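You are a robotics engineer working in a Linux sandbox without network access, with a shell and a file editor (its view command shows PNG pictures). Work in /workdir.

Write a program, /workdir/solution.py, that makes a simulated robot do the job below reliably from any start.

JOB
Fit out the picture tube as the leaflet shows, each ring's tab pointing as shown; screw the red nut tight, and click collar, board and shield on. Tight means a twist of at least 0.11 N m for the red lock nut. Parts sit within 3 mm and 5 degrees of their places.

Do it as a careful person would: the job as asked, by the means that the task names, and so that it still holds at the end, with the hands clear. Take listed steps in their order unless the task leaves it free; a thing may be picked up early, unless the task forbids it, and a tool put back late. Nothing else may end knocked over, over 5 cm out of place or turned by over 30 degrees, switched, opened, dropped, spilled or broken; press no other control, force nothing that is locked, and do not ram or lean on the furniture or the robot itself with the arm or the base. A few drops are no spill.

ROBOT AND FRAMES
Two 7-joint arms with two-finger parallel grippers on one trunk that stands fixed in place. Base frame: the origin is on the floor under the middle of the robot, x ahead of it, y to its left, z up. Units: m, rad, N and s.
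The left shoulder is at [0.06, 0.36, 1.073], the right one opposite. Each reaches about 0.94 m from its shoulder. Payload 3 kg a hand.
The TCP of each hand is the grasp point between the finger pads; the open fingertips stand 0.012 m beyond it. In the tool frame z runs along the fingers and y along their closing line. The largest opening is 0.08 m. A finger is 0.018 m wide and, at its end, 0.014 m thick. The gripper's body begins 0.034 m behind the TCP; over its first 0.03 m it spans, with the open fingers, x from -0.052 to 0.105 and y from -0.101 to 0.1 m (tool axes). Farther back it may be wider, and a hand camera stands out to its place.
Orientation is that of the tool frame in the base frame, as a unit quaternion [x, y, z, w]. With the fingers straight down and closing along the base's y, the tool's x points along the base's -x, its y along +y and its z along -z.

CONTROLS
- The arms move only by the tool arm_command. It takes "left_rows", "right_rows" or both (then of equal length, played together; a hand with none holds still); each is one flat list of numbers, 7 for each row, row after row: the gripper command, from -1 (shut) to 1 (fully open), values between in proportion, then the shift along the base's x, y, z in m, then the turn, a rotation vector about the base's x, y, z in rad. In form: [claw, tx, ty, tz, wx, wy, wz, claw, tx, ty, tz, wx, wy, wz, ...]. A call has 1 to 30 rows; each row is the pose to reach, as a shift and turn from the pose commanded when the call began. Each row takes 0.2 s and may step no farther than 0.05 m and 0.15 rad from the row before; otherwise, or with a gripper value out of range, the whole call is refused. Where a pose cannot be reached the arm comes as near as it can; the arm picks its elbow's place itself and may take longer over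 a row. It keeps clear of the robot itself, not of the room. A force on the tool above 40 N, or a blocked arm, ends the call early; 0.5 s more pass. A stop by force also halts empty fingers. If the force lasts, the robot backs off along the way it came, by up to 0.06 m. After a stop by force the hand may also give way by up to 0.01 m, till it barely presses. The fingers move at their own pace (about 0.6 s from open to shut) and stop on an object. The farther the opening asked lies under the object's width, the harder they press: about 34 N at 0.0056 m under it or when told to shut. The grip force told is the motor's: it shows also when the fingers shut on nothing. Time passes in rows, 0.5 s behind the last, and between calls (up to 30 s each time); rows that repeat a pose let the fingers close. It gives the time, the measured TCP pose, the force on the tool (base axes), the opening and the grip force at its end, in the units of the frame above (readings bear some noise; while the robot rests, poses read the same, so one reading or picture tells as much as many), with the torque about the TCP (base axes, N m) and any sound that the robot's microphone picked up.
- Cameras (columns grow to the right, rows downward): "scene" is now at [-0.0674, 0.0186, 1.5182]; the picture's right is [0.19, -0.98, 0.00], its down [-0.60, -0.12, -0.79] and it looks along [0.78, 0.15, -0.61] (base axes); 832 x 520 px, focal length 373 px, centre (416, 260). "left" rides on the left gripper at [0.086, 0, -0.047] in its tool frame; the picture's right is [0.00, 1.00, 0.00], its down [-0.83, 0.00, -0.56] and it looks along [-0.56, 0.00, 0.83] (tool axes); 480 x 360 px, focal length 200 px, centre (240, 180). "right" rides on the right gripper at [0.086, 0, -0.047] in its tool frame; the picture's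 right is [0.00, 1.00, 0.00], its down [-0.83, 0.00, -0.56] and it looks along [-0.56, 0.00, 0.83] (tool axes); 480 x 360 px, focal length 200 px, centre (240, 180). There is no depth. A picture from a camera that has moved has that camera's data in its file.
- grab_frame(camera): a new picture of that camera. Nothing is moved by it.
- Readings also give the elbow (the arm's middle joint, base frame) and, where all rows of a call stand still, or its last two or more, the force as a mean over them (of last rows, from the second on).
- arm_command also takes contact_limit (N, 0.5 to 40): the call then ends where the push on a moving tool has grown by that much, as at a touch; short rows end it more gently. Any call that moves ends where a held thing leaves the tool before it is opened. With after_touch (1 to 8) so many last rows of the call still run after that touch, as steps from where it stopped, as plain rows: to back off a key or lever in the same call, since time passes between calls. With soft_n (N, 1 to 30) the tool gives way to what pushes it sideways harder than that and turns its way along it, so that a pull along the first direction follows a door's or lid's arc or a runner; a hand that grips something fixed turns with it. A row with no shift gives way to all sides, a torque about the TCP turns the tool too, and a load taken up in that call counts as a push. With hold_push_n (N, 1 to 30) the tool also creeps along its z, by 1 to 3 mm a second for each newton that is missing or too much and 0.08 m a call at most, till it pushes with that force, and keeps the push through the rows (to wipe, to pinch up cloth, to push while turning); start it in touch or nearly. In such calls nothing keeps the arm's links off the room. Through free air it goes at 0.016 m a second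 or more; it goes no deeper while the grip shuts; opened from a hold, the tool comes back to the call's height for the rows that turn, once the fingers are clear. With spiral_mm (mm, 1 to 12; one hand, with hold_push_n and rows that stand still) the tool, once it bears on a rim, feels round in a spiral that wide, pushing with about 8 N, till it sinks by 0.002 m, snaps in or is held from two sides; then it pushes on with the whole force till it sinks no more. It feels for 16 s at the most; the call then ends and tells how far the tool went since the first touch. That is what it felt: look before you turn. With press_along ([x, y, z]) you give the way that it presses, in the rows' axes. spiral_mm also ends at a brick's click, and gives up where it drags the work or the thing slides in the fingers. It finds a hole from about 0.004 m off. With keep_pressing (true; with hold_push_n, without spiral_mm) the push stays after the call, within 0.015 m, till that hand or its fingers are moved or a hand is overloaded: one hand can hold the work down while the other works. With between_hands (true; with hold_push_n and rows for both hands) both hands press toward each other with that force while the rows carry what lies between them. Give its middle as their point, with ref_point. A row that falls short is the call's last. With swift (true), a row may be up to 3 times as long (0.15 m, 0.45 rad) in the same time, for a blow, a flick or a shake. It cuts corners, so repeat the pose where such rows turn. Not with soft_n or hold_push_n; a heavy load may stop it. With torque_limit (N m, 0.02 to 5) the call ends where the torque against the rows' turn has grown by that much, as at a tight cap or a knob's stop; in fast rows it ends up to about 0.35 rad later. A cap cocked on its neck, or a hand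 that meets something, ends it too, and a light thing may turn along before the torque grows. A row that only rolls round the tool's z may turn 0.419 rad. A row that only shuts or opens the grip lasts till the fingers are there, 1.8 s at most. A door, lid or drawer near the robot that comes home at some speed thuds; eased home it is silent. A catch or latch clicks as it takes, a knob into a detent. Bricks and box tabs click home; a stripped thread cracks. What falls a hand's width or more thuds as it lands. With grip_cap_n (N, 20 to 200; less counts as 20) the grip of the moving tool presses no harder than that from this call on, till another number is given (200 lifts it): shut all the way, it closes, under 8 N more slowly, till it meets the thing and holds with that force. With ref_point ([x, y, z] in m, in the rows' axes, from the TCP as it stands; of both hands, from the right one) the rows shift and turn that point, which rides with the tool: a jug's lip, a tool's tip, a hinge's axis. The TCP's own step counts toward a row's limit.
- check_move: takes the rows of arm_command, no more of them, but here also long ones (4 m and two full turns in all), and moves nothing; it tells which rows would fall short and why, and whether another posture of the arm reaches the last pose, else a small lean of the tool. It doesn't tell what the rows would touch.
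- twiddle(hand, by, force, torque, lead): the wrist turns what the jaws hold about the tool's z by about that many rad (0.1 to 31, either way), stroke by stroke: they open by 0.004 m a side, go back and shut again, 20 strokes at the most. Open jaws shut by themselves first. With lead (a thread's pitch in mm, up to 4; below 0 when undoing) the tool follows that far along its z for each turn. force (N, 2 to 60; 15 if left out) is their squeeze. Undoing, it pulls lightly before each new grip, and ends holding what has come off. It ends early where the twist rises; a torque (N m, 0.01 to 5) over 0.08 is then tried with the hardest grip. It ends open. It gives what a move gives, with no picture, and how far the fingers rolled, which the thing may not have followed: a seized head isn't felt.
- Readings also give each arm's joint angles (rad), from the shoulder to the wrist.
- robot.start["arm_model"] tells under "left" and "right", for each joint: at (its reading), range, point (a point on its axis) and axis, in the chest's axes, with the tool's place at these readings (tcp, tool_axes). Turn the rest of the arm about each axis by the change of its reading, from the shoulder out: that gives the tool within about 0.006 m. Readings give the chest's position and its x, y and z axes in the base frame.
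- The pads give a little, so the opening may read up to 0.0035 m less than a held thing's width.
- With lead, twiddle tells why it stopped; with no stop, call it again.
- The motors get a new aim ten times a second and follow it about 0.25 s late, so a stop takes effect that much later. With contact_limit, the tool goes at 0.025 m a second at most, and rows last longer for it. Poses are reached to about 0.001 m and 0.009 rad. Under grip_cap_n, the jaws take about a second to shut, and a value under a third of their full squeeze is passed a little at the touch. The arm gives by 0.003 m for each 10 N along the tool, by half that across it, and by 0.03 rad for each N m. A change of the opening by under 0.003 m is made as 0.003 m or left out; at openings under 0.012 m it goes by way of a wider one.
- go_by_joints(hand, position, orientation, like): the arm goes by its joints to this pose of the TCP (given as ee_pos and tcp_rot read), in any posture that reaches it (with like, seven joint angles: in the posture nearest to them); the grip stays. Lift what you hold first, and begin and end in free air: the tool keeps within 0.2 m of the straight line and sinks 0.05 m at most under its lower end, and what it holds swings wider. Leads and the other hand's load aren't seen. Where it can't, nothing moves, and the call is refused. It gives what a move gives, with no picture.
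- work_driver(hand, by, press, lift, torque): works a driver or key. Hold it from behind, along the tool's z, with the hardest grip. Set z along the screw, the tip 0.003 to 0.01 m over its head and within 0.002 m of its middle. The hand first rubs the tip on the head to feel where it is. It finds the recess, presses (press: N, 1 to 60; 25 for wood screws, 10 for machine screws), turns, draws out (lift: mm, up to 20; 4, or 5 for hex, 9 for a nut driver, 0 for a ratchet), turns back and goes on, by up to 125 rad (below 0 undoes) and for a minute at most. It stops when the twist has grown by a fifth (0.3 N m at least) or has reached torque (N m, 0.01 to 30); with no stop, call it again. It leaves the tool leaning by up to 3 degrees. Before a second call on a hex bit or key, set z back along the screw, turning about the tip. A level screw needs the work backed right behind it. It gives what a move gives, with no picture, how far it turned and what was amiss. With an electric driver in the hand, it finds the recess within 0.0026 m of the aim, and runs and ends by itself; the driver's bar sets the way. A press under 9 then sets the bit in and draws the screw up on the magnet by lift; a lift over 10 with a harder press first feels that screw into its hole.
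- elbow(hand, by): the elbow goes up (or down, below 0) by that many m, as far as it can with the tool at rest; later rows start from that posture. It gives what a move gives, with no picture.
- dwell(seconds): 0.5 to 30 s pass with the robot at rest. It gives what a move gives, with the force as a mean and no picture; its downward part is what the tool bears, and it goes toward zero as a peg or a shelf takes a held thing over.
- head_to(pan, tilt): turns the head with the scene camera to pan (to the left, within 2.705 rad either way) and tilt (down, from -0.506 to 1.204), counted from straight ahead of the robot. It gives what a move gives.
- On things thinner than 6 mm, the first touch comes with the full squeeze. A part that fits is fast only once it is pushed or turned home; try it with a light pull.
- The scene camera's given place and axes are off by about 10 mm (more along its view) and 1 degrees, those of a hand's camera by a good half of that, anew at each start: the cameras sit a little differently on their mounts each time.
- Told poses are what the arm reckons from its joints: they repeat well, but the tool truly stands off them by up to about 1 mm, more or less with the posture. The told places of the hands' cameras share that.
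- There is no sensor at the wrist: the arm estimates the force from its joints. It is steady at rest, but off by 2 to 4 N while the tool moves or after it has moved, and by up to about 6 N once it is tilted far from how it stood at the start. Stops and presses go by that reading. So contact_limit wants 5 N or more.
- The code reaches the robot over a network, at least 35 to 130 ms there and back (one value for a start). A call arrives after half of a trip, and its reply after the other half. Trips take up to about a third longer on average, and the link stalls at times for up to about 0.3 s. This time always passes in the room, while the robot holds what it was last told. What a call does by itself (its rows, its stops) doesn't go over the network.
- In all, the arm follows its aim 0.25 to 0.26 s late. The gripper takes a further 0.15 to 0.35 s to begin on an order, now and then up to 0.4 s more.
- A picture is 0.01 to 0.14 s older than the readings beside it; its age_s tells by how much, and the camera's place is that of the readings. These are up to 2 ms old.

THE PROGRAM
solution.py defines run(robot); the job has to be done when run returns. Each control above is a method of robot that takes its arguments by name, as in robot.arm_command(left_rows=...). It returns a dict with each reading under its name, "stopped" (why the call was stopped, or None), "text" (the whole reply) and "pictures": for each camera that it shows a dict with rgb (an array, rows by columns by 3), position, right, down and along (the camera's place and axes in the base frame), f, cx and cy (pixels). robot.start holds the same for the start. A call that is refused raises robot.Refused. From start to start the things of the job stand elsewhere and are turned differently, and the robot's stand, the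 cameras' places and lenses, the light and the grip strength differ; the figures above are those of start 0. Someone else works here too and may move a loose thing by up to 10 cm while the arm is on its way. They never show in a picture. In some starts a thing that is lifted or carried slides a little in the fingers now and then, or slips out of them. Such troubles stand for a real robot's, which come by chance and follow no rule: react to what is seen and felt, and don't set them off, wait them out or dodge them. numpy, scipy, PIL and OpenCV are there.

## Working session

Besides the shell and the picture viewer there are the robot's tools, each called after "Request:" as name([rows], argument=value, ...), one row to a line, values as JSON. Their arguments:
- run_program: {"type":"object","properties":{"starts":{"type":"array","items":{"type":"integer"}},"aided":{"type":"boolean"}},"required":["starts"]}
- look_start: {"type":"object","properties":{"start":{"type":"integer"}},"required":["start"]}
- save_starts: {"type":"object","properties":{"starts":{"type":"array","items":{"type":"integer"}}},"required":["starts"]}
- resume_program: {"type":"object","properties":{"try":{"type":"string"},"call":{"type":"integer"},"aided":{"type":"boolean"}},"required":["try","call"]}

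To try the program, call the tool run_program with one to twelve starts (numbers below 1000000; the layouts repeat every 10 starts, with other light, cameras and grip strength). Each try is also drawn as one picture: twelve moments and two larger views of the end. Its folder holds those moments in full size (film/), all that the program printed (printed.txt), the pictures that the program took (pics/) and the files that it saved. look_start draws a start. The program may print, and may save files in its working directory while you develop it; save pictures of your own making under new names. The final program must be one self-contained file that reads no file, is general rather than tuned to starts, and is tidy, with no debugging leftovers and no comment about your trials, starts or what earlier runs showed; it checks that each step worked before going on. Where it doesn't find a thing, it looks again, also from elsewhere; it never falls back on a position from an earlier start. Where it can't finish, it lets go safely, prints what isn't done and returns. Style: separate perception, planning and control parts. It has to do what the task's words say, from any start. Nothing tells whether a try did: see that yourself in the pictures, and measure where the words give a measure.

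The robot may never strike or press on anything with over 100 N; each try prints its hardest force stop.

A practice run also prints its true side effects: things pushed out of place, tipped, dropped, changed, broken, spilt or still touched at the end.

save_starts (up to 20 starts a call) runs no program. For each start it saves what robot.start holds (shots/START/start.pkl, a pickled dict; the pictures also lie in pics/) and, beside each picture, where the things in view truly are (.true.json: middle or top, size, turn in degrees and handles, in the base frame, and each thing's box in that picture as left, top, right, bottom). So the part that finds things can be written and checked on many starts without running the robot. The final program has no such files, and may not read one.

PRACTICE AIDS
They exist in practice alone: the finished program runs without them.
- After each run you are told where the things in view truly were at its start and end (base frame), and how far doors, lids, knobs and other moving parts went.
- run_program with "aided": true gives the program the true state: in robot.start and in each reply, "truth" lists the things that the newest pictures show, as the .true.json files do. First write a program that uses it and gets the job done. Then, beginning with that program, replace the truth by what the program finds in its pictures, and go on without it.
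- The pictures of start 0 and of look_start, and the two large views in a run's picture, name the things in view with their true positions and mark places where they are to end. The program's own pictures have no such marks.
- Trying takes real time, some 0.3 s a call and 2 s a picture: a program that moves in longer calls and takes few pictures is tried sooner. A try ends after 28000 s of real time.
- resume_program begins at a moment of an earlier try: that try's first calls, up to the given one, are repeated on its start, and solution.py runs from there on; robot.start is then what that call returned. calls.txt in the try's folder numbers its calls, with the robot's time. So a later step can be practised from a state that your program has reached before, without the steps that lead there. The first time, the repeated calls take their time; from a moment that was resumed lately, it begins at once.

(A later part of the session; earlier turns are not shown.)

```bash
cd /workdir; ls; wc -l src/*
```

```text
ba.py
base.py
base2.py
build.sh
cal.pkl
cal004.pkl
colours.pkl
dbg.py
ed.py
exp.py
kin.py
lg.py
lib.py
mk.sh
off.py
pics
runs
shots
solution.py
src
start0
t.py
t_far.py
t_full.py
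t_plan.py
t_survey.py
t_tab.py
t_top.py
t_why.py
tabsets.pkl
tools.py
v
    25 src/00_head.py
   292 src/10_geometry.py
    74 src/20_parts.py
   221 src/30_camera.py
   205 src/32_fit.py
   296 src/34_search.py
    65 src/40_scene.py
    86 src/42_tracking.py
    85 src/50_kinematics.py
   128 src/52_grasps.py
   325 src/54_planner.py
   142 src/60_control.py
   428 src/70_job.py
  2372 total
```

```bash
cd /workdir; cat src/70_job.py
```

```text
# ======================================================================================
# The job
# ======================================================================================

# Rounds of first views: the hand's turn outward, its lean, and how far ahead it goes.
FIRST_GLANCES = (((35, 25, 0.0), (-35, 0, 0.03)), ((0, 15, 0.06), (40, 0, 0.04)), ((-25, 25, 0.0), (15, 30, 0.04)))
# Where the cameras look in a survey: a point of the table (before its back edge, left of its
# middle), the turn of the view from the arm's direction, and its pitch from straight down.
STATIONS = {"right": ((0.36, -0.46, -40, 9), (0.26, -0.40, 10, 34), (0.40, -0.30, 40, 5), (0.29, -0.18, -10, 24)),
            "left": ((0.22, -0.02, 10, 24), (0.38, 0.02, -40, 5), (0.20, 0.21, -10, 34), (0.37, 0.26, 45, 9))}
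NUT_TORQUE = 0.22  # N m: twice what counts as tight, too little to drag the rings round


class Job:
    """Fits the parts one by one, and looks before and after each step."""

    def __init__(self, robot):
        self.link = Link(robot)
        self.arms = [Arm(self.link, hand) for hand in HANDS]
        self.calibration = Calibration()
        self.scene = self.planner = None

    # Getting about and looking

    def look(self, arm):
        view = arm.view()
        self.calibration.correct(view)
        return view

    def go(self, arm, tool):
        """Takes an arm to a tool pose, with the other one out of the way."""
        for other in self.arms:
            if other is not arm:
                self.park(other)
        arm.travel(self.planner.way(arm, tool))
        arm.raise_elbow()

    def park(self, arm):
        if not arm.parked:
            arm.travel(self.planner.way(arm, self.planner.rest_pose(arm)))
            arm.parked = True

    def look_at(self, arm, point, distance, turn, pitch):
        """A view of a point, in a list that is empty if the arm cannot get one."""
        tool = self.planner.viewpoint(arm, point, distance, arm.chain.bearing(point) + turn * DEG, pitch * DEG)
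        if tool is None:
            return []
        try:
            self.go(arm, tool)
        except Failed:
            return []
        return [self.look(arm)]

    def nearest_arm(self, point):
        return min(self.arms, key=lambda arm: norm(point - arm.chain.shoulder))

    def tour(self, turn=0):
        """Views of the whole table."""
        table, views = self.scene.table, []
        for arm in self.arms[::-1]:
            for before, left, bearing, pitch in STATIONS[arm.hand]:
                point = apply(table.frame, np.array([table.half[0] - before, left, 0]))
                views += self.look_at(arm, point, 0.39, bearing + turn, pitch)
        return views

    def get_bearings(self):
        """Turns the hands where they are till the cameras have shown the table; returns it."""
        calibration, starts = self.calibration, [arm.aim[:3, 3] + 0.015 * UP for arm in self.arms]
        for arm in self.arms:
            calibration.add(arm.view(self.link.robot.start["pictures"][arm.hand]))
        for glances in FIRST_GLANCES:
            for arm, start, side in zip(self.arms, starts, (1, -1)):
                for turn, lean, ahead in glances:
                    arm.move(tool_pose(start + (ahead, 0, 0), side * turn * DEG, (0, lean * DEG)))
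                    calibration.add(arm.view())
            table = calibration.solve() and find_table(calibration.views, calibration.points)
            if table:
                return table
        raise Failed("the table does not show in the pictures")

    def survey(self):
        """Finds how the cameras sit, the table, and all that is on it."""
        calibration = self.calibration
        self.scene = Scene(self.get_bearings())
        self.planner = Planner(self.scene, self.arms)
        for turn in (0, 25, -25):
            for view in self.tour(turn):
                calibration.add(view)
            calibration.solve()
            self.scene.table = find_table(calibration.views, calibration.points) or self.scene.table
            find_things(self.scene, self.scene.things, calibration.views, self.scene.table)
            if not any(thing.lost for thing in self.scene.things):
                break
        if self.scene.tube.lost:
            raise Failed("the tube was not found")
        bodies = self.scene.others()
        leaflet = find_leaflet(calibration.views, calibration.points, self.scene.table, bodies)
        self.scene.fixtures = [leaflet] if leaflet else []
        self.scene.clutter = Clutter(calibration.views, self.scene.table, bodies + self.scene.fixtures)

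    def find(self, thing):
        """Looks for a lost thing: round its last place first, then all over the table."""
        scene = self.scene
        if thing.frame is not None:
            area, views = scene.table.around(thing.frame[:3, 3], 0.16), []
            for turn, pitch in ((-35, 15), (35, 25)):
                views += self.look_at(self.nearest_arm(area.frame[:3, 3]), area.frame[:3, 3], 0.3, turn, pitch)
            if views:
                review(scene, views, area)
                find_things(scene, scene.things, views, area)
        for turn in (0, 30):
            if thing.lost:
                views = self.tour(turn)
                for other in scene.things:
                    other.lost = True
                find_things(scene, scene.things, views, scene.table)
        if thing.lost:
            raise Failed(f"the {thing.kind.name} was not found")

    def gauge_tube(self):
        """Measures the tube closely from three sides."""
        top = apply(self.scene.tube.frame, 0.17 * UP)
        for _ in range(2):
            if self.scene.tube.lost:
                self.find(self.scene.tube)
            views = [view for turn in (60, 0, -60) for view in self.look_at(self.nearest_arm(top), top, 0.19, turn, 34)]
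            track_tube(self.scene, views, 3 * MM)
            if not self.scene.tube.lost:
                self.scene.table.frame[2, 3] = self.scene.tube.frame[2, 3]
                return
        raise Failed("the tube does not show where it stood")

    # Taking and setting down

    def hover(self, arm, part, target, opening):
        """Goes to just over the tool pose `target`, and measures the part from two sides on the way."""
        arm.opening, views = opening, []
        for tool in self.planner.glances(arm, part, target, opening):
            self.go(arm, tool)
            views.append(self.look(arm))
        confirm(self.scene, part, views)

    def approach(self, part, plan_for):
        """Hovers over a part till the pictures bear out the plan that `plan_for` makes; returns that plan."""
        plan, target = None, None
        for _ in range(6):
            if part.lost:
                self.find(part)
            if plan is None or not self.planner.still_good(part, plan):
                plan = plan_for(part)
            if plan is None:
                return None
            wanted = plan.start(self.planner.resting(part))
            if target is not None and close(wanted, target, 12 * MM, 20 * DEG) and not plan.arm.parked:
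                return plan
            target = wanted
            self.hover(plan.arm, part, target, plan.opening)
            if part.lost:
                plan = target = None
        raise Failed(f"the {part.kind.name} does not show clearly enough to be taken")

    def take(self, part, plan):
        """Grips a part from the hover over it, and lifts it."""
        arm, grasp, scene = plan.arm, plan.grasp, self.scene
        frame = self.planner.resting(part)
        target = plan.start(frame)
        tips = apply(target, fingertips(arm.opening))
        room = (tips[:, 2] - scene.floor(tips)).min()
        arm.move(raised(target, 0.025))
        arm.settle(arm.aim)
        by_touch = room < 2.5 * MM
        touched = self.sink(arm, target[2, 3] - (room + 4 * MM) * by_touch)
        if touched and arm.tool[2, 3] > target[2, 3] + 2.5 * MM:
            part.misses.append(grasp)
            raise Failed(f"the fingers met something on the way to the {part.kind.name}")
        if touched and by_touch:
            frame = raised(frame, arm.tool[2, 3] + room - target[2, 3])
            arm.move(raised(arm.aim, max(room, 0.5 * MM)))
        arm.set_fingers(0)
        if not -5 * MM < arm.gap - grasp.width < 2.5 * MM:
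            part.misses.append(grasp)
            arm.set_fingers(grasp.opening)
            raise Failed(f"the fingers did not close on the {part.kind.name}")
        arm.load, arm.taken_at, part.views = part, arm.aim, []
        arm.grip = squared(inverse(arm.tool) @ frame, grasp, part.kind)
        arm.move(raised(arm.aim, 0.012), 0.006)
        arm.move(raised(arm.aim, 0.035), 0.02)
        self.check_grip(arm, self.look(arm))

    def sink(self, arm, level):
        """Lowers the tool gently to a level; returns whether something stopped it."""
        return arm.feel((level - arm.aim[2, 3]) * UP)

    def check_grip(self, arm, view):
        grip = held_pose(self.scene, arm.load, arm.grip, view)
        if grip is not None:
            arm.grip = grip
        arm.load.frame = arm.tool @ arm.grip

    def let_go(self, arm):
        """Opens the fingers a little and lifts the hand off the part."""
        part = arm.load
        part.frame = arm.tool @ arm.grip
        arm.set_fingers(min(arm.gap + 12 * MM, 80 * MM))
        self.back_off(arm)

    def back_off(self, arm):
        arm.move(raised(arm.aim, 0.045), 0.015)

    def set_down(self, arm, goal):
        """Puts the held part down at a free spot."""
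        part = arm.load
        self.go(arm, raised(goal, 0.03) @ inverse(arm.grip))
        self.check_grip(arm, self.look(arm))
        arm.move(raised(goal, 0.018) @ inverse(arm.grip))
        arm.feel(-0.028 * UP)
        arm.move(raised(arm.aim, 0.3 * MM))
        self.let_go(arm)
        part.frame = placed_at(part.frame, np.r_[part.frame[:2, 3], goal[2, 3]])

    def drag(self, part, plan):
        """Slides a part along the table under the shut fingertips."""
        arm, start = plan.arm, plan.start(self.planner.resting(part))
        arm.move(raised(start, 0.02))
        arm.set_fingers(0)
        if self.sink(arm, start[2, 3] - 8 * MM) and arm.tool[2, 3] < start[2, 3] + 6 * MM:
            site = apply(arm.aim @ inverse(plan.tool(np.zeros(3), 0)), np.zeros(3))
            shares = np.linspace(0, 1, max(int(norm(plan.shift) / (5 * MM)), 8) + 1)
            arm.press(8, [plan.tool(site, share) for share in (0, *shares)])
            part.frame = shifted(part.frame, plan.shift)
        part.lost, part.views = True, []
        self.back_off(arm)

    def carry_off(self, part, plan):
        if isinstance(plan, Drag):
            self.drag(part, plan)
        else:
            self.take(part, plan)
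            self.set_down(plan.arm, plan.goal)

    def clear(self, part):
        """Takes away what lies on a part."""
        for _ in range(4):
            for other in self.scene.burdens(part)[:1]:
                plan = self.approach(other, lambda other: self.planner.shifting(other, part))
                if plan:
                    self.carry_off(other, plan)

    def bring_near(self, part):
        """Shifts a part till an arm can take it straight to its seat."""
        for _ in range(6):
            if part.lost:
                self.find(part)
            plan = None if self.planner.fitting(part) else self.approach(part, self.planner.next_move)
            if plan is None or plan.fits:
                return
            self.carry_off(part, plan)

    # Fitting

    def line_up(self, arm, turn):
        """Holds the part over its seat, turned by the pose `turn`; returns the tool pose at which to let go."""
        part, planner = arm.load, self.planner
        goal = self.scene.seat_of(part) @ turn
        height = planner.hover_height(part.kind, goal)
        self.go(arm, raised(goal, height) @ inverse(planner.carried(part, arm.grip)))
        view = self.look(arm)
        self.check_grip(arm, view)
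        track_tube(self.scene, [view], 1 * MM)
        if self.scene.tube.lost:
            raise Failed("the tube does not show where it stood")
        goal, tool = self.scene.seat_of(part) @ turn, inverse(planner.carried(part, arm.grip))
        release = planner.release_pose(part.kind, goal, tool)
        if not planner.feasible(arm, release):
            raise Failed(f"the {part.kind.name} sits badly in the fingers")
        arm.settle(raised(goal, height - 5 * MM) @ tool)
        return release

    def put_on(self, arm, release):
        """Lowers the held part over the neck and clicks it on if it is of that sort; returns whether it went on."""
        kind, level, clicks = arm.load.kind, release[2, 3], self.link.clicks

        def stuck():
            return kind is not COIL and arm.tool[2, 3] - level > LATEST_TOUCH.get(kind, 3 * MM)
        self.sink(arm, level - (0 if kind in (SPACER, *RINGS) else 4 * MM))
        if stuck():
            arm.press(15 if kind in CLICKING else 8, spiral_mm=4)
            self.sink(arm, min(level, arm.aim[2, 3]))
        if kind not in CLICKING:
            return not stuck()
        arm.press(29)
        if self.link.clicks > clicks:
            return True
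        fast = arm.feel(6 * MM * UP, 9)
        arm.move(placed_at(arm.aim, np.r_[arm.aim[:2, 3], level]) if fast else raised(arm.aim, 0.01))
        return fast

    def bring(self, part):
        """Takes a part from where it lies to its seat; returns the arm that did it."""
        self.clear(part)
        self.bring_near(part)
        plan = self.approach(part, self.planner.fitting)
        if plan is None:
            raise Failed(f"the {part.kind.name} is out of reach")
        turn = upright((0, 0, 0), yaw_of(inverse(self.scene.seat_of(part)) @ plan.goal))
        self.take(part, plan)
        for _ in range(3):
            if self.put_on(plan.arm, self.line_up(plan.arm, turn)):
                self.let_go(plan.arm)
                return plan.arm
            self.back_off(plan.arm)
        raise Failed(f"the {part.kind.name} does not go on")

    def turn_tab(self, ring):
        """Sweeps the tab of a ring on the sleeve toward its place; returns the arm that did it."""
        seat = self.scene.seat_of(ring)
        off = wrap(yaw_of(ring.frame) - yaw_of(seat))
        arm, tool = self.planner.pinch(ring, seat @ upright((0, 0, 0), off - np.clip(off, -22 * DEG, 22 * DEG)))
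        arm.opening = PINCH_OPENING
        self.go(arm, raised(tool, 0.05))
        arm.settle(raised(tool, 0.03))
        if not self.sink(arm, tool[2, 3]):
            arm.set_fingers(0)
            arm.set_fingers(20 * MM)
        self.back_off(arm)
        return arm

    def tighten(self, nut):
        """Screws the nut down the sleeve till it is tight; returns the arm that did it."""
        arm, tool = self.planner.wrench(nut)
        arm.opening = 52 * MM
        self.go(arm, raised(tool, 0.045))
        track_tube(self.scene, [self.look(arm)], 1 * MM)
        tool = placed_at(tool, np.r_[self.scene.tube.frame[:2, 3], tool[2, 3]])
        arm.settle(raised(tool, 0.035))
        if self.sink(arm, tool[2, 3]):
            raise Failed("the fingers did not get round the nut")
        if not any(arm.twist(14, NUT_TORQUE) for _ in range(3)):
            raise Failed("the nut does not get tight")
        self.back_off(arm)
        return arm

    def inspect(self, arm, part):
        """Looks where a part has ended up on the tube; returns whether that is its place."""
        goal, views = self.scene.seat_of(part), [self.look(arm)]
        if part.kind.period == np.pi and abs(wrap(yaw_of(part.frame) - yaw_of(goal))) > np.pi / 2:
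            goal = goal @ upright((0, 0, 0), np.pi)
        for turn in (-45, 45, None):
            frame = fitted_pose(self.scene, part, goal, views)
            if turn is None or frame is not None and misfit(part, frame, goal) < 0.7:
                break
            views += self.look_at(arm, goal[:3, 3], 0.12 + 1.5 * part.kind.radius, turn, 40)
        part.lost = frame is None
        if frame is not None:
            part.frame, part.views = frame, views
        return frame is not None and misfit(part, frame, goal) < 0.85

    def attempt(self, part):
        """One try to fit a part, or to mend how it sits."""
        if self.scene.tube.lost:
            self.gauge_tube()
        if part.lost:
            self.find(part)
        height = self.scene.height_on_neck(part)
        if part.kind in RINGS and height < 3 * MM:
            arm = self.turn_tab(part)
        elif part.kind is NUT and height < 9 * MM:
            arm = self.tighten(part)
        else:
            arm = self.bring(part)
            if part.kind is NUT:
                arm = self.tighten(part)
        if not self.inspect(arm, part):
            raise Failed(f"the {part.kind.name} is not in its place")

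    def recover(self):
        """Frees the hands after a step that failed."""
        for arm in self.arms:
            if not arm.parked:
                arm.follow(line(arm.aim, raised(arm.aim, 0.04), 0.01))
            if arm.load is not None:
                self.set_down(arm, self.planner.spot_for_load(arm))

    def persist(self, step, part, tries):
        """Tries a step till it works; returns the last trouble if it never does."""
        last = None
        for _ in range(tries):
            try:
                if last:
                    self.recover()
                return step(part)
            except Failed as trouble:
                last = trouble
        with contextlib.suppress(Failed):
            self.recover()
        return last

    def run(self):
        self.survey()
        self.gauge_tube()
        board = next(part for part in self.scene.parts if part.kind is BOARD)
        for part in self.scene.parts:
            trouble = self.persist(self.attempt, part, 8)
            if trouble:
                raise trouble
            self.scene.mount(part)
            if part.kind in (COIL, YOKE):  # while the neck is bare, the hands get past it more easily
                self.persist(self.bring_near, board, 2)

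    def withdraw(self):
        """Lets go of anything that is still held, once it is borne, and takes the hands away."""
        for arm in self.arms:
            with contextlib.suppress(Failed):
                if arm.load is not None:
                    arm.feel(-0.4 * UP)
                    self.let_go(arm)
                if self.planner:
                    self.park(arm)


def run(robot):
    job = Job(robot)
    try:
        job.run()
    except Failed as trouble:
        left = [part.kind for part in job.scene.loose] if job.scene else [kind for kind, _ in LEAFLET]
        print(f"Stopped: {trouble}. Not fitted: {', '.join(kind.name for kind in left)}.")
    job.withdraw()
```

```bash
cd /workdir; cat src/00_head.py src/10_geometry.py src/20_parts.py
```

```text
"""Fit out the picture tube: coil, yoke, rings and spacers, nut, collar, board, shield.

The file has five parts: geometry (poses, solids, the parts' shapes), perception (what
the hand cameras show), planning (reach, clearance, grasps), control (arm commands)
and the job itself.  Lengths are in metres, angles in radians, poses are 4x4 matrices.
"""
import contextlib
import functools
import itertools

import cv2
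import numpy as np
from scipy import ndimage, sparse
from scipy.spatial.transform import Rotation

MM = 0.001
DEG = np.pi / 180
UP = np.array([0.0, 0.0, 1.0])
HANDS = ("left", "right")


class Failed(Exception):
    """A step did not work; the message says why."""


# ======================================================================================
# Geometry
# ======================================================================================

def pose(position=(0, 0, 0), turn=(0, 0, 0)):
    """The pose at `position`, turned by the rotation vector `turn`."""
    result = np.eye(4)
    result[:3, :3] = cv2.Rodrigues(np.array(turn, float))[0]
    result[:3, 3] = position
    return result


def upright(position, yaw=0.0):
    return pose(position, UP * yaw)


def shifted(frame, shift):
    result = frame.copy()
    result[..., :3, 3] += shift
    return result


def raised(frame, height):
    return shifted(frame, np.multiply.outer(height, UP))


def placed_at(frame, position):
    return shifted(frame, position - frame[:3, 3])


def nudged(frame, step):
    """`frame` shifted by step[:3] and turned about its origin by step[3:], in outer axes."""
    return placed_at(pose(turn=step[3:]) @ frame, frame[:3, 3] + step[:3])


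def step_between(start, end):
    """The step for which nudged(start, step) is `end`."""
    turn = Rotation.from_matrix(end[:3, :3] @ start[:3, :3].T).as_rotvec()
    return np.r_[end[:3, 3] - start[:3, 3], turn]


def close(first, second, distance, angle):
    step = step_between(first, second)
    return norm(step[:3]) < distance and norm(step[3:]) < angle


def inverse(frame):
    return np.linalg.inv(frame)


def apply(frame, points):
    return points @ frame[:3, :3].T + frame[:3, 3]


def norm(vectors):
    return np.linalg.norm(vectors, axis=-1)


def unit(vectors):
    return vectors / np.maximum(norm(vectors), 1e-12)[..., None]


def heading(bearing):
    """The level unit vector with that bearing."""
    return np.stack([np.cos(bearing), np.sin(bearing), 0 * bearing], -1)


def wrap(angle, period=2 * np.pi):
    return (angle + period / 2) % period - period / 2


def yaw_of(frame):
    return np.arctan2(frame[1, 0] - frame[0, 1], frame[0, 0] + frame[1, 1])


def tilt_of(frame):
    return np.arccos(np.clip(frame[2, 2], -1, 1))


def tool_pose(position, yaw=0.0, lean=(0.0, 0.0)):
    """A hand that points down with its camera toward -x, leant about x and y, then turned by `yaw`."""
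    return upright(position, yaw) @ pose(turn=(*lean, 0)) @ pose(turn=(0, np.pi, 0))


def yaw_and_lean(tool):
    """The arguments with which tool_pose gives the orientation of `tool`."""
    hand = tool @ pose(turn=(0, np.pi, 0))
    yaw = yaw_of(hand)
    return yaw, Rotation.from_matrix((upright((0, 0, 0), -yaw) @ hand)[:3, :3]).as_rotvec()[:2]


def spread(low, high, spacing):
    """The middles of equal pieces, about `spacing` long, of the range from low to high."""
    count = max(1, int(round((high - low) / spacing)))
    return low + (np.arange(count) + 0.5) * (high - low) / count


class Box:
    """A block with the given x, y and z ranges in mm, turned by `yaw` about the z axis."""

    def __init__(self, colour, x, y, z, yaw=0.0, sharp=True):
        self.colour, self.sharp = colour, sharp
        self.low, self.high = np.array([x, y, z], float).T * MM
        self.axes = upright((0, 0, 0), yaw)[:3, :3]

    def distance(self, points):
        points = points @ self.axes
        beyond = np.maximum(self.low - points, points - self.high)
        return norm(np.maximum(beyond, 0)) + np.minimum(beyond.max(-1), 0)

    def hit(self, origins, rays):
        """How far each ray goes till it meets the solid (infinite where it misses)."""
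        origins, rays = origins @ self.axes, rays @ self.axes + 1e-12
        first, second = (self.low - origins) / rays, (self.high - origins) / rays
        enter, leave = np.minimum(first, second).max(-1), np.maximum(first, second).min(-1)
        return np.where((enter < leave) & (enter > 0), enter, np.inf)

    def edges(self, eye, spacing):
        """Points and directions of the lines that may show as edges from `eye`."""
        points, directions = [], []
        for axis in range(3):
            others = [a for a in range(3) if a != axis]
            along = spread(self.low[axis], self.high[axis], spacing)
            for corner in itertools.product(*[(self.low[a], self.high[a]) for a in others]):
                line = np.empty((len(along), 3))
                line[:, axis], line[:, others] = along, corner
                points.append(line)
                directions.append(np.tile(np.eye(3)[axis], (len(along), 1)))
        return np.concatenate(points) @ self.axes.T, np.concatenate(directions) @ self.axes.T


class Cone:
    """An upright cylinder or cut cone, maybe with a bore; sizes in mm."""

    def __init__(self, colour, radius, z, bore=0.0, at=(0, 0), sharp=True):
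        self.colour, self.sharp = colour, sharp
        self.radii, self.heights = np.broadcast_to(radius, 2) * MM, np.array(z) * MM
        self.bore, self.middle = bore * MM, np.array([*at, 0]) * MM
        self.slope = np.diff(self.radii)[0] / np.diff(self.heights)[0]

    def _radius(self, z):
        return self.radii[0] + self.slope * (z - self.heights[0])

    def distance(self, points):
        points = points - self.middle
        radial, z = norm(points[..., :2]), points[..., 2]
        foot = np.clip(z + (radial - self._radius(z)) * self.slope / (1 + self.slope ** 2), *self.heights)
        side = np.hypot(radial - self._radius(foot), z - foot)
        ends = [np.hypot(np.maximum(radial - r, 0), z - height) for r, height in zip(self.radii, self.heights)]
        inside = (radial < self._radius(z)) & (self.heights[0] < z) & (z < self.heights[1])
        return np.minimum(side, np.minimum(*ends)) * np.where(inside, -1, 1)

    @staticmethod
    def _within(origins, rays, radius, growth):
        """The stretch of each ray that lies within a radius that grows along it."""
        a = (rays[..., :2] ** 2).sum(-1) - growth ** 2 + 1e-12
        b = (origins[..., :2] * rays[..., :2]).sum(-1) - radius * growth
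        c = (origins[..., :2] ** 2).sum(-1) - radius ** 2
        root = np.sqrt(np.maximum(b * b - a * c, 0)) / np.abs(a)
        near, far = -b / a - root, -b / a + root
        return (np.where(a > 0, near, np.where(growth > 0, far, -np.inf)),
                np.where(a > 0, far, np.where(growth > 0, np.inf, near)))

    def hit(self, origins, rays):
        origins, rise = origins - self.middle, rays[..., 2] + 1e-12
        first, second = ((height - origins[..., 2]) / rise for height in self.heights)
        enter, leave = self._within(origins, rays, self._radius(origins[..., 2]), self.slope * rise)
        enter, leave = np.maximum(enter, np.minimum(first, second)), np.minimum(leave, np.maximum(first, second))
        if self.bore:
            hole, wall = self._within(origins, rays, self.bore, 0.0)
            enter = np.where((hole < enter) & (enter < wall), wall, enter)
        return np.where((enter < leave) & (enter > 0), enter, np.inf)

    def edges(self, eye, spacing):
        points, directions = [], []
        circles = list(zip(self.radii, self.heights)) + [(self.bore, z) for z in self.heights if self.bore]
        for radius, z in circles:
            angles = spread(0, 2 * np.pi, spacing / radius)
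            outward = heading(angles)
            points.append(outward * radius + UP * z)
            directions.append(np.cross(UP, outward))
        eye = eye - self.middle
        cosine = self._radius(eye[2]) / max(norm(eye[:2]), 1e-9)
        if abs(cosine) < 1:
            z = spread(*self.heights, spacing)
            for angle in np.arctan2(eye[1], eye[0]) + np.arccos(cosine) * np.array([-1, 1]):
                outward = heading(angle)
                points.append(np.outer(self._radius(z), outward) + np.outer(z, UP))
                directions.append(np.tile(unit(UP + self.slope * outward), (len(z), 1)))
        return np.concatenate(points) + self.middle, np.concatenate(directions)


class Loop:
    """A level loop of round wire in the shape of a rounded rectangle; sizes in mm."""

    POWER = 5

    def __init__(self, colour, half_sizes, radius):
        self.colour, self.sharp = colour, True
        self.half, self.radius = np.array(half_sizes) * MM, radius * MM

    def _across(self, points):
        """The level offset of points from the wire's middle line, and the way outward."""
        scaled = points[..., :2] / self.half + 1e-9
        size = (np.abs(scaled) ** self.POWER).sum(-1, keepdims=True) ** (1 / self.POWER)
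        slope = np.sign(scaled) * np.abs(scaled / size) ** (self.POWER - 1) / self.half
        return (size[..., 0] - 1) / norm(slope), unit(slope)

    def line(self, angles):
        """Points of the middle line at the given bearings, and the wire's direction there."""
        ways = np.c_[np.cos(angles), np.sin(angles)]
        points = ways / (np.abs(ways / self.half) ** self.POWER).sum(1, keepdims=True) ** (1 / self.POWER)
        outward = np.c_[self._across(points)[1], np.zeros(len(ways))]
        return np.c_[points, np.full(len(ways), self.radius)], np.cross(UP, outward)

    def distance(self, points):
        return np.hypot(self._across(points)[0], points[..., 2] - self.radius) - self.radius

    def hit(self, origins, rays):
        reach = (self.radius - origins[..., 2]) / (rays[..., 2] + 1e-12)
        offset, outward = self._across(origins + reach[..., None] * rays)
        steepness = np.abs(rays[..., 2]) / np.hypot(rays[..., 2], (rays[..., :2] * outward).sum(-1))
        return np.where((np.abs(offset) * steepness < self.radius) & (reach > 0), reach, np.inf)

    def edges(self, eye, spacing):
        points, directions = self.line(spread(0, 2 * np.pi, spacing / self.half.mean()))
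        side = unit(np.cross(directions, points - eye)) * self.radius
        return np.r_[points + side, points - side], np.r_[directions, directions]


class Moved:
    """A solid put at another pose."""

    def __init__(self, solid, frame):
        self.colour, self.sharp = solid.colour, solid.sharp
        self.solid, self.frame, self.back = solid, frame, inverse(frame)

    def distance(self, points):
        return self.solid.distance(apply(self.back, points))

    def hit(self, origins, rays):
        return self.solid.hit(apply(self.back, origins), rays @ self.frame[:3, :3])

    def edges(self, eye, spacing):
        points, directions = self.solid.edges(apply(self.back, eye), spacing)
        return apply(self.frame, points), directions @ self.back[:3, :3]


class Kind:
    """One sort of thing.  Its frame lies at the middle of its underside, with x to its front."""

    def __init__(self, name, shape, period=2 * np.pi, mistakes=()):
        self.name, self.shape = name, shape
        self.period = period  # the turn after which it looks the same; 0 for a round thing
        self.mistakes = mistakes  # turns after which it looks nearly the same
        self.skin = np.concatenate([solid.edges(UP, 6 * MM)[0] for solid in shape])
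        self.radius = norm(self.skin[:, :2]).max()
        self.bottom, self.height = self.skin[:, 2].min(), self.skin[:, 2].max()


class Body:
    """A thing of some kind at some pose."""

    def __init__(self, kind, frame):
        self.kind, self.frame = kind, frame

    def distance(self, points, reach=np.inf):
        """The distance of points from the body; beyond `reach`, a lower bound of it."""
        local = apply(inverse(self.frame), points)
        distances = np.max([norm(local[:, :2]) - self.kind.radius, local[:, 2] - self.kind.height,
                            self.kind.bottom - local[:, 2]], 0)
        near = distances < reach
        if near.any():
            distances[near] = np.min([solid.distance(local[near]) for solid in self.kind.shape], 0)
        return distances


def cast(bodies, eye, rays):
    """How far each ray from `eye` goes, the number of the solid it meets (-1: none), and the solids."""
    reach, index, solids = np.full(len(rays), 1e6), np.full(len(rays), -1), []
    for body in bodies:
        kind, origin, local = body.kind, apply(inverse(body.frame), eye), rays @ body.frame[:3, :3]
        middle, half = (kind.height + kind.bottom) / 2, (kind.height - kind.bottom) / 2
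        near = np.flatnonzero(norm(np.cross(local, origin - middle * UP)) < 1.05 * np.hypot(kind.radius, half))
        for number, solid in enumerate(kind.shape if len(near) else ()):
            hits = solid.hit(origin, local[near])
            first = hits < reach[near]
            reach[near[first]], index[near[first]] = hits[first], len(solids) + number
        solids += kind.shape
    return reach, index, solids


@functools.lru_cache(maxsize=None)
def hand_kind(gap):
    """The palm and the fingers of a hand in its tool frame, with the fingers `gap` mm apart."""
    shape = [Box(None, (-19, 19), (-101, 101), (-100, -34))]
    for side in (-1, 1):
        shape += [Box(None, (-9.5, 9.5), sorted((side * (gap / 2 - 0.5), side * (gap / 2 + 14))), (-10, 12)),
                  Box(None, (-11, 11), sorted((side * (gap / 2 + 1), side * (gap / 2 + 26))), (-34, -8))]
    return Kind("hand", shape)


def magnet_ring(colour):
    return Kind(f"{colour} ring", [Cone(colour, 21.3, (0, 4.2), bore=14.8),
                                   Box(colour, (20.5, 36), (-4.75, 4.75), (0, 4.2))])


TUBE = Kind("tube", [
    Box("dark", (-86, 86), (-106, 106), (0, 18)),
    Box("dark", (-84, 84), (-104, 104), (18, 22), sharp=False),
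    Box("dark", (-66, 66), (-80, 80), (22, 48), sharp=False),
    Box("dark", (-56, 56), (-68, 68), (48, 66), sharp=False),
    Cone("dark", (62, 45), (66, 88), sharp=False),
    Cone("grey", (45, 30), (88, 102), sharp=False),
    Cone("grey", (30, 17), (102, 118), sharp=False),
    Cone("grey", (17, 11), (118, 131), sharp=False),
    Cone("grey", 11, (131, 204)),
    Cone("grey", (11, 8), (204, 206), sharp=False),
    Cone("black", 5, (206, 216)),
    Box("red", (30, 45), (-6, 6), (88, 104)),
    Box("red", (-57, -46), (-9, 9), (70, 84), sharp=False),
    Box("black", (30, 45), (-6, 6), (88, 104), yaw=120 * DEG),
    Box("black", (30, 45), (-6, 6), (88, 104), yaw=-120 * DEG)], mistakes=[np.pi])
COIL = Kind("coil", [Loop("blue", (76.3, 96.3), 5)], np.pi)
YOKE = Kind("yoke", [
    Cone("white", 42.5, (0, 4)),
    Cone("copper", 40.5, (4, 9)),
    Cone("copper", (40.5, 27), (9, 16.5)),
    Cone("black", 26.5, (16.5, 36)),
    Cone("white", 22, (36, 40)),
    Cone("white", 14.3, (40, 76), bore=11.5),
    Box("tan", (23, 33.7), (-11.8, 11.8), (21, 35)),
    Box("white", (40, 44), (7, 11), (-6, 3)),
    Box("white", (40, 44), (-11, -7), (-6, 3))])
RINGS = PURPLE, GREEN, YELLOW = [magnet_ring(colour) for colour in ("purple", "green", "yellow")]
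SPACER = Kind("spacer", [Cone("white", 19.5, (0, 4.2), bore=14.5)], 0)
NUT = Kind("nut", [Cone("red", 19.7, (0, 9), bore=14.6)], 0)
COLLAR = Kind("collar", [Cone("steel", 15.7, (8.8, 9), bore=11.3), Cone(None, 15.7, (0, 8.8), bore=11.3)], 0)
BOARD = Kind("board", [
    Cone("black", 9, (0, 13)),
    Box("brown", (-33, 33), (-28, 28), (13, 14.5)),
    Box("black", (-18, 6), (-17, 17), (14.5, 18.5)),
    Box("white", (25.7, 32.3), (-12, 12), (14.5, 22.5)),
    Cone("blue", 2.5, (14.5, 22.5), at=(28, 21)),
    Cone("blue", 2.5, (14.5, 22.5), at=(28, -21))], mistakes=[np.pi])
SHIELD = Kind("shield", [Box("steel", (-13.8, 13.8), (-18.8, 18.8), (13.4, 13.6)),
                         Box(None, (-13.8, 13.8), (-18.8, 18.8), (0, 13.4))], np.pi, [np.pi / 2])
POSTS = Kind("posts", [Cone("black", radius, z, at=(x, y)) for x in (14, -54) for y in (-100, -33.3, 33.3, 100)
                       for radius, z in ((16, (8, 16)), (14, (16, 18.5)))])
TRAY = Kind("ring board", [Box(None, (-92.5, 92.5), (-135, 135), (0, 8)), *POSTS.shape], np.pi)

# The leaflet: each part with its place in the tube's frame, in the order of fitting.
LEAFLET = [(kind, upright(np.array([x, 0, z]) * MM, yaw * DEG)) for kind, x, z, yaw in (
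    (COIL, 0, 22, 0), (YOKE, 0, 104, 0),
    (PURPLE, 0, 144, -90), (SPACER, 0, 148.2, 0),
    (GREEN, 0, 152.4, 0), (SPACER, 0, 156.6, 0),
    (YELLOW, 0, 160.8, 90), (SPACER, 0, 165, 0),
    (NUT, 0, 169.2, 0), (COLLAR, 0, 180, 0), (BOARD, 0, 205, 0), (SHIELD, -6, 219.7, 0))]
CLICKING = (COLLAR, BOARD, SHIELD)
FLAT_TOPS = {BOARD: 18.5 * MM, SHIELD: 13.6 * MM}  # where fingertips can press on their middles
LATEST_TOUCH = {YOKE: 30 * MM, COLLAR: 5 * MM}  # how far over its seat a well-aimed part may first bear
THREAD_START = 174 * MM  # where the nut's underside meets the thread
LOWEST_OVER_NECK = 183.5 * MM  # the lowest tool point at which the palm clears the neck
FINGERTIP = 12.4 * MM  # beyond the tool point
```

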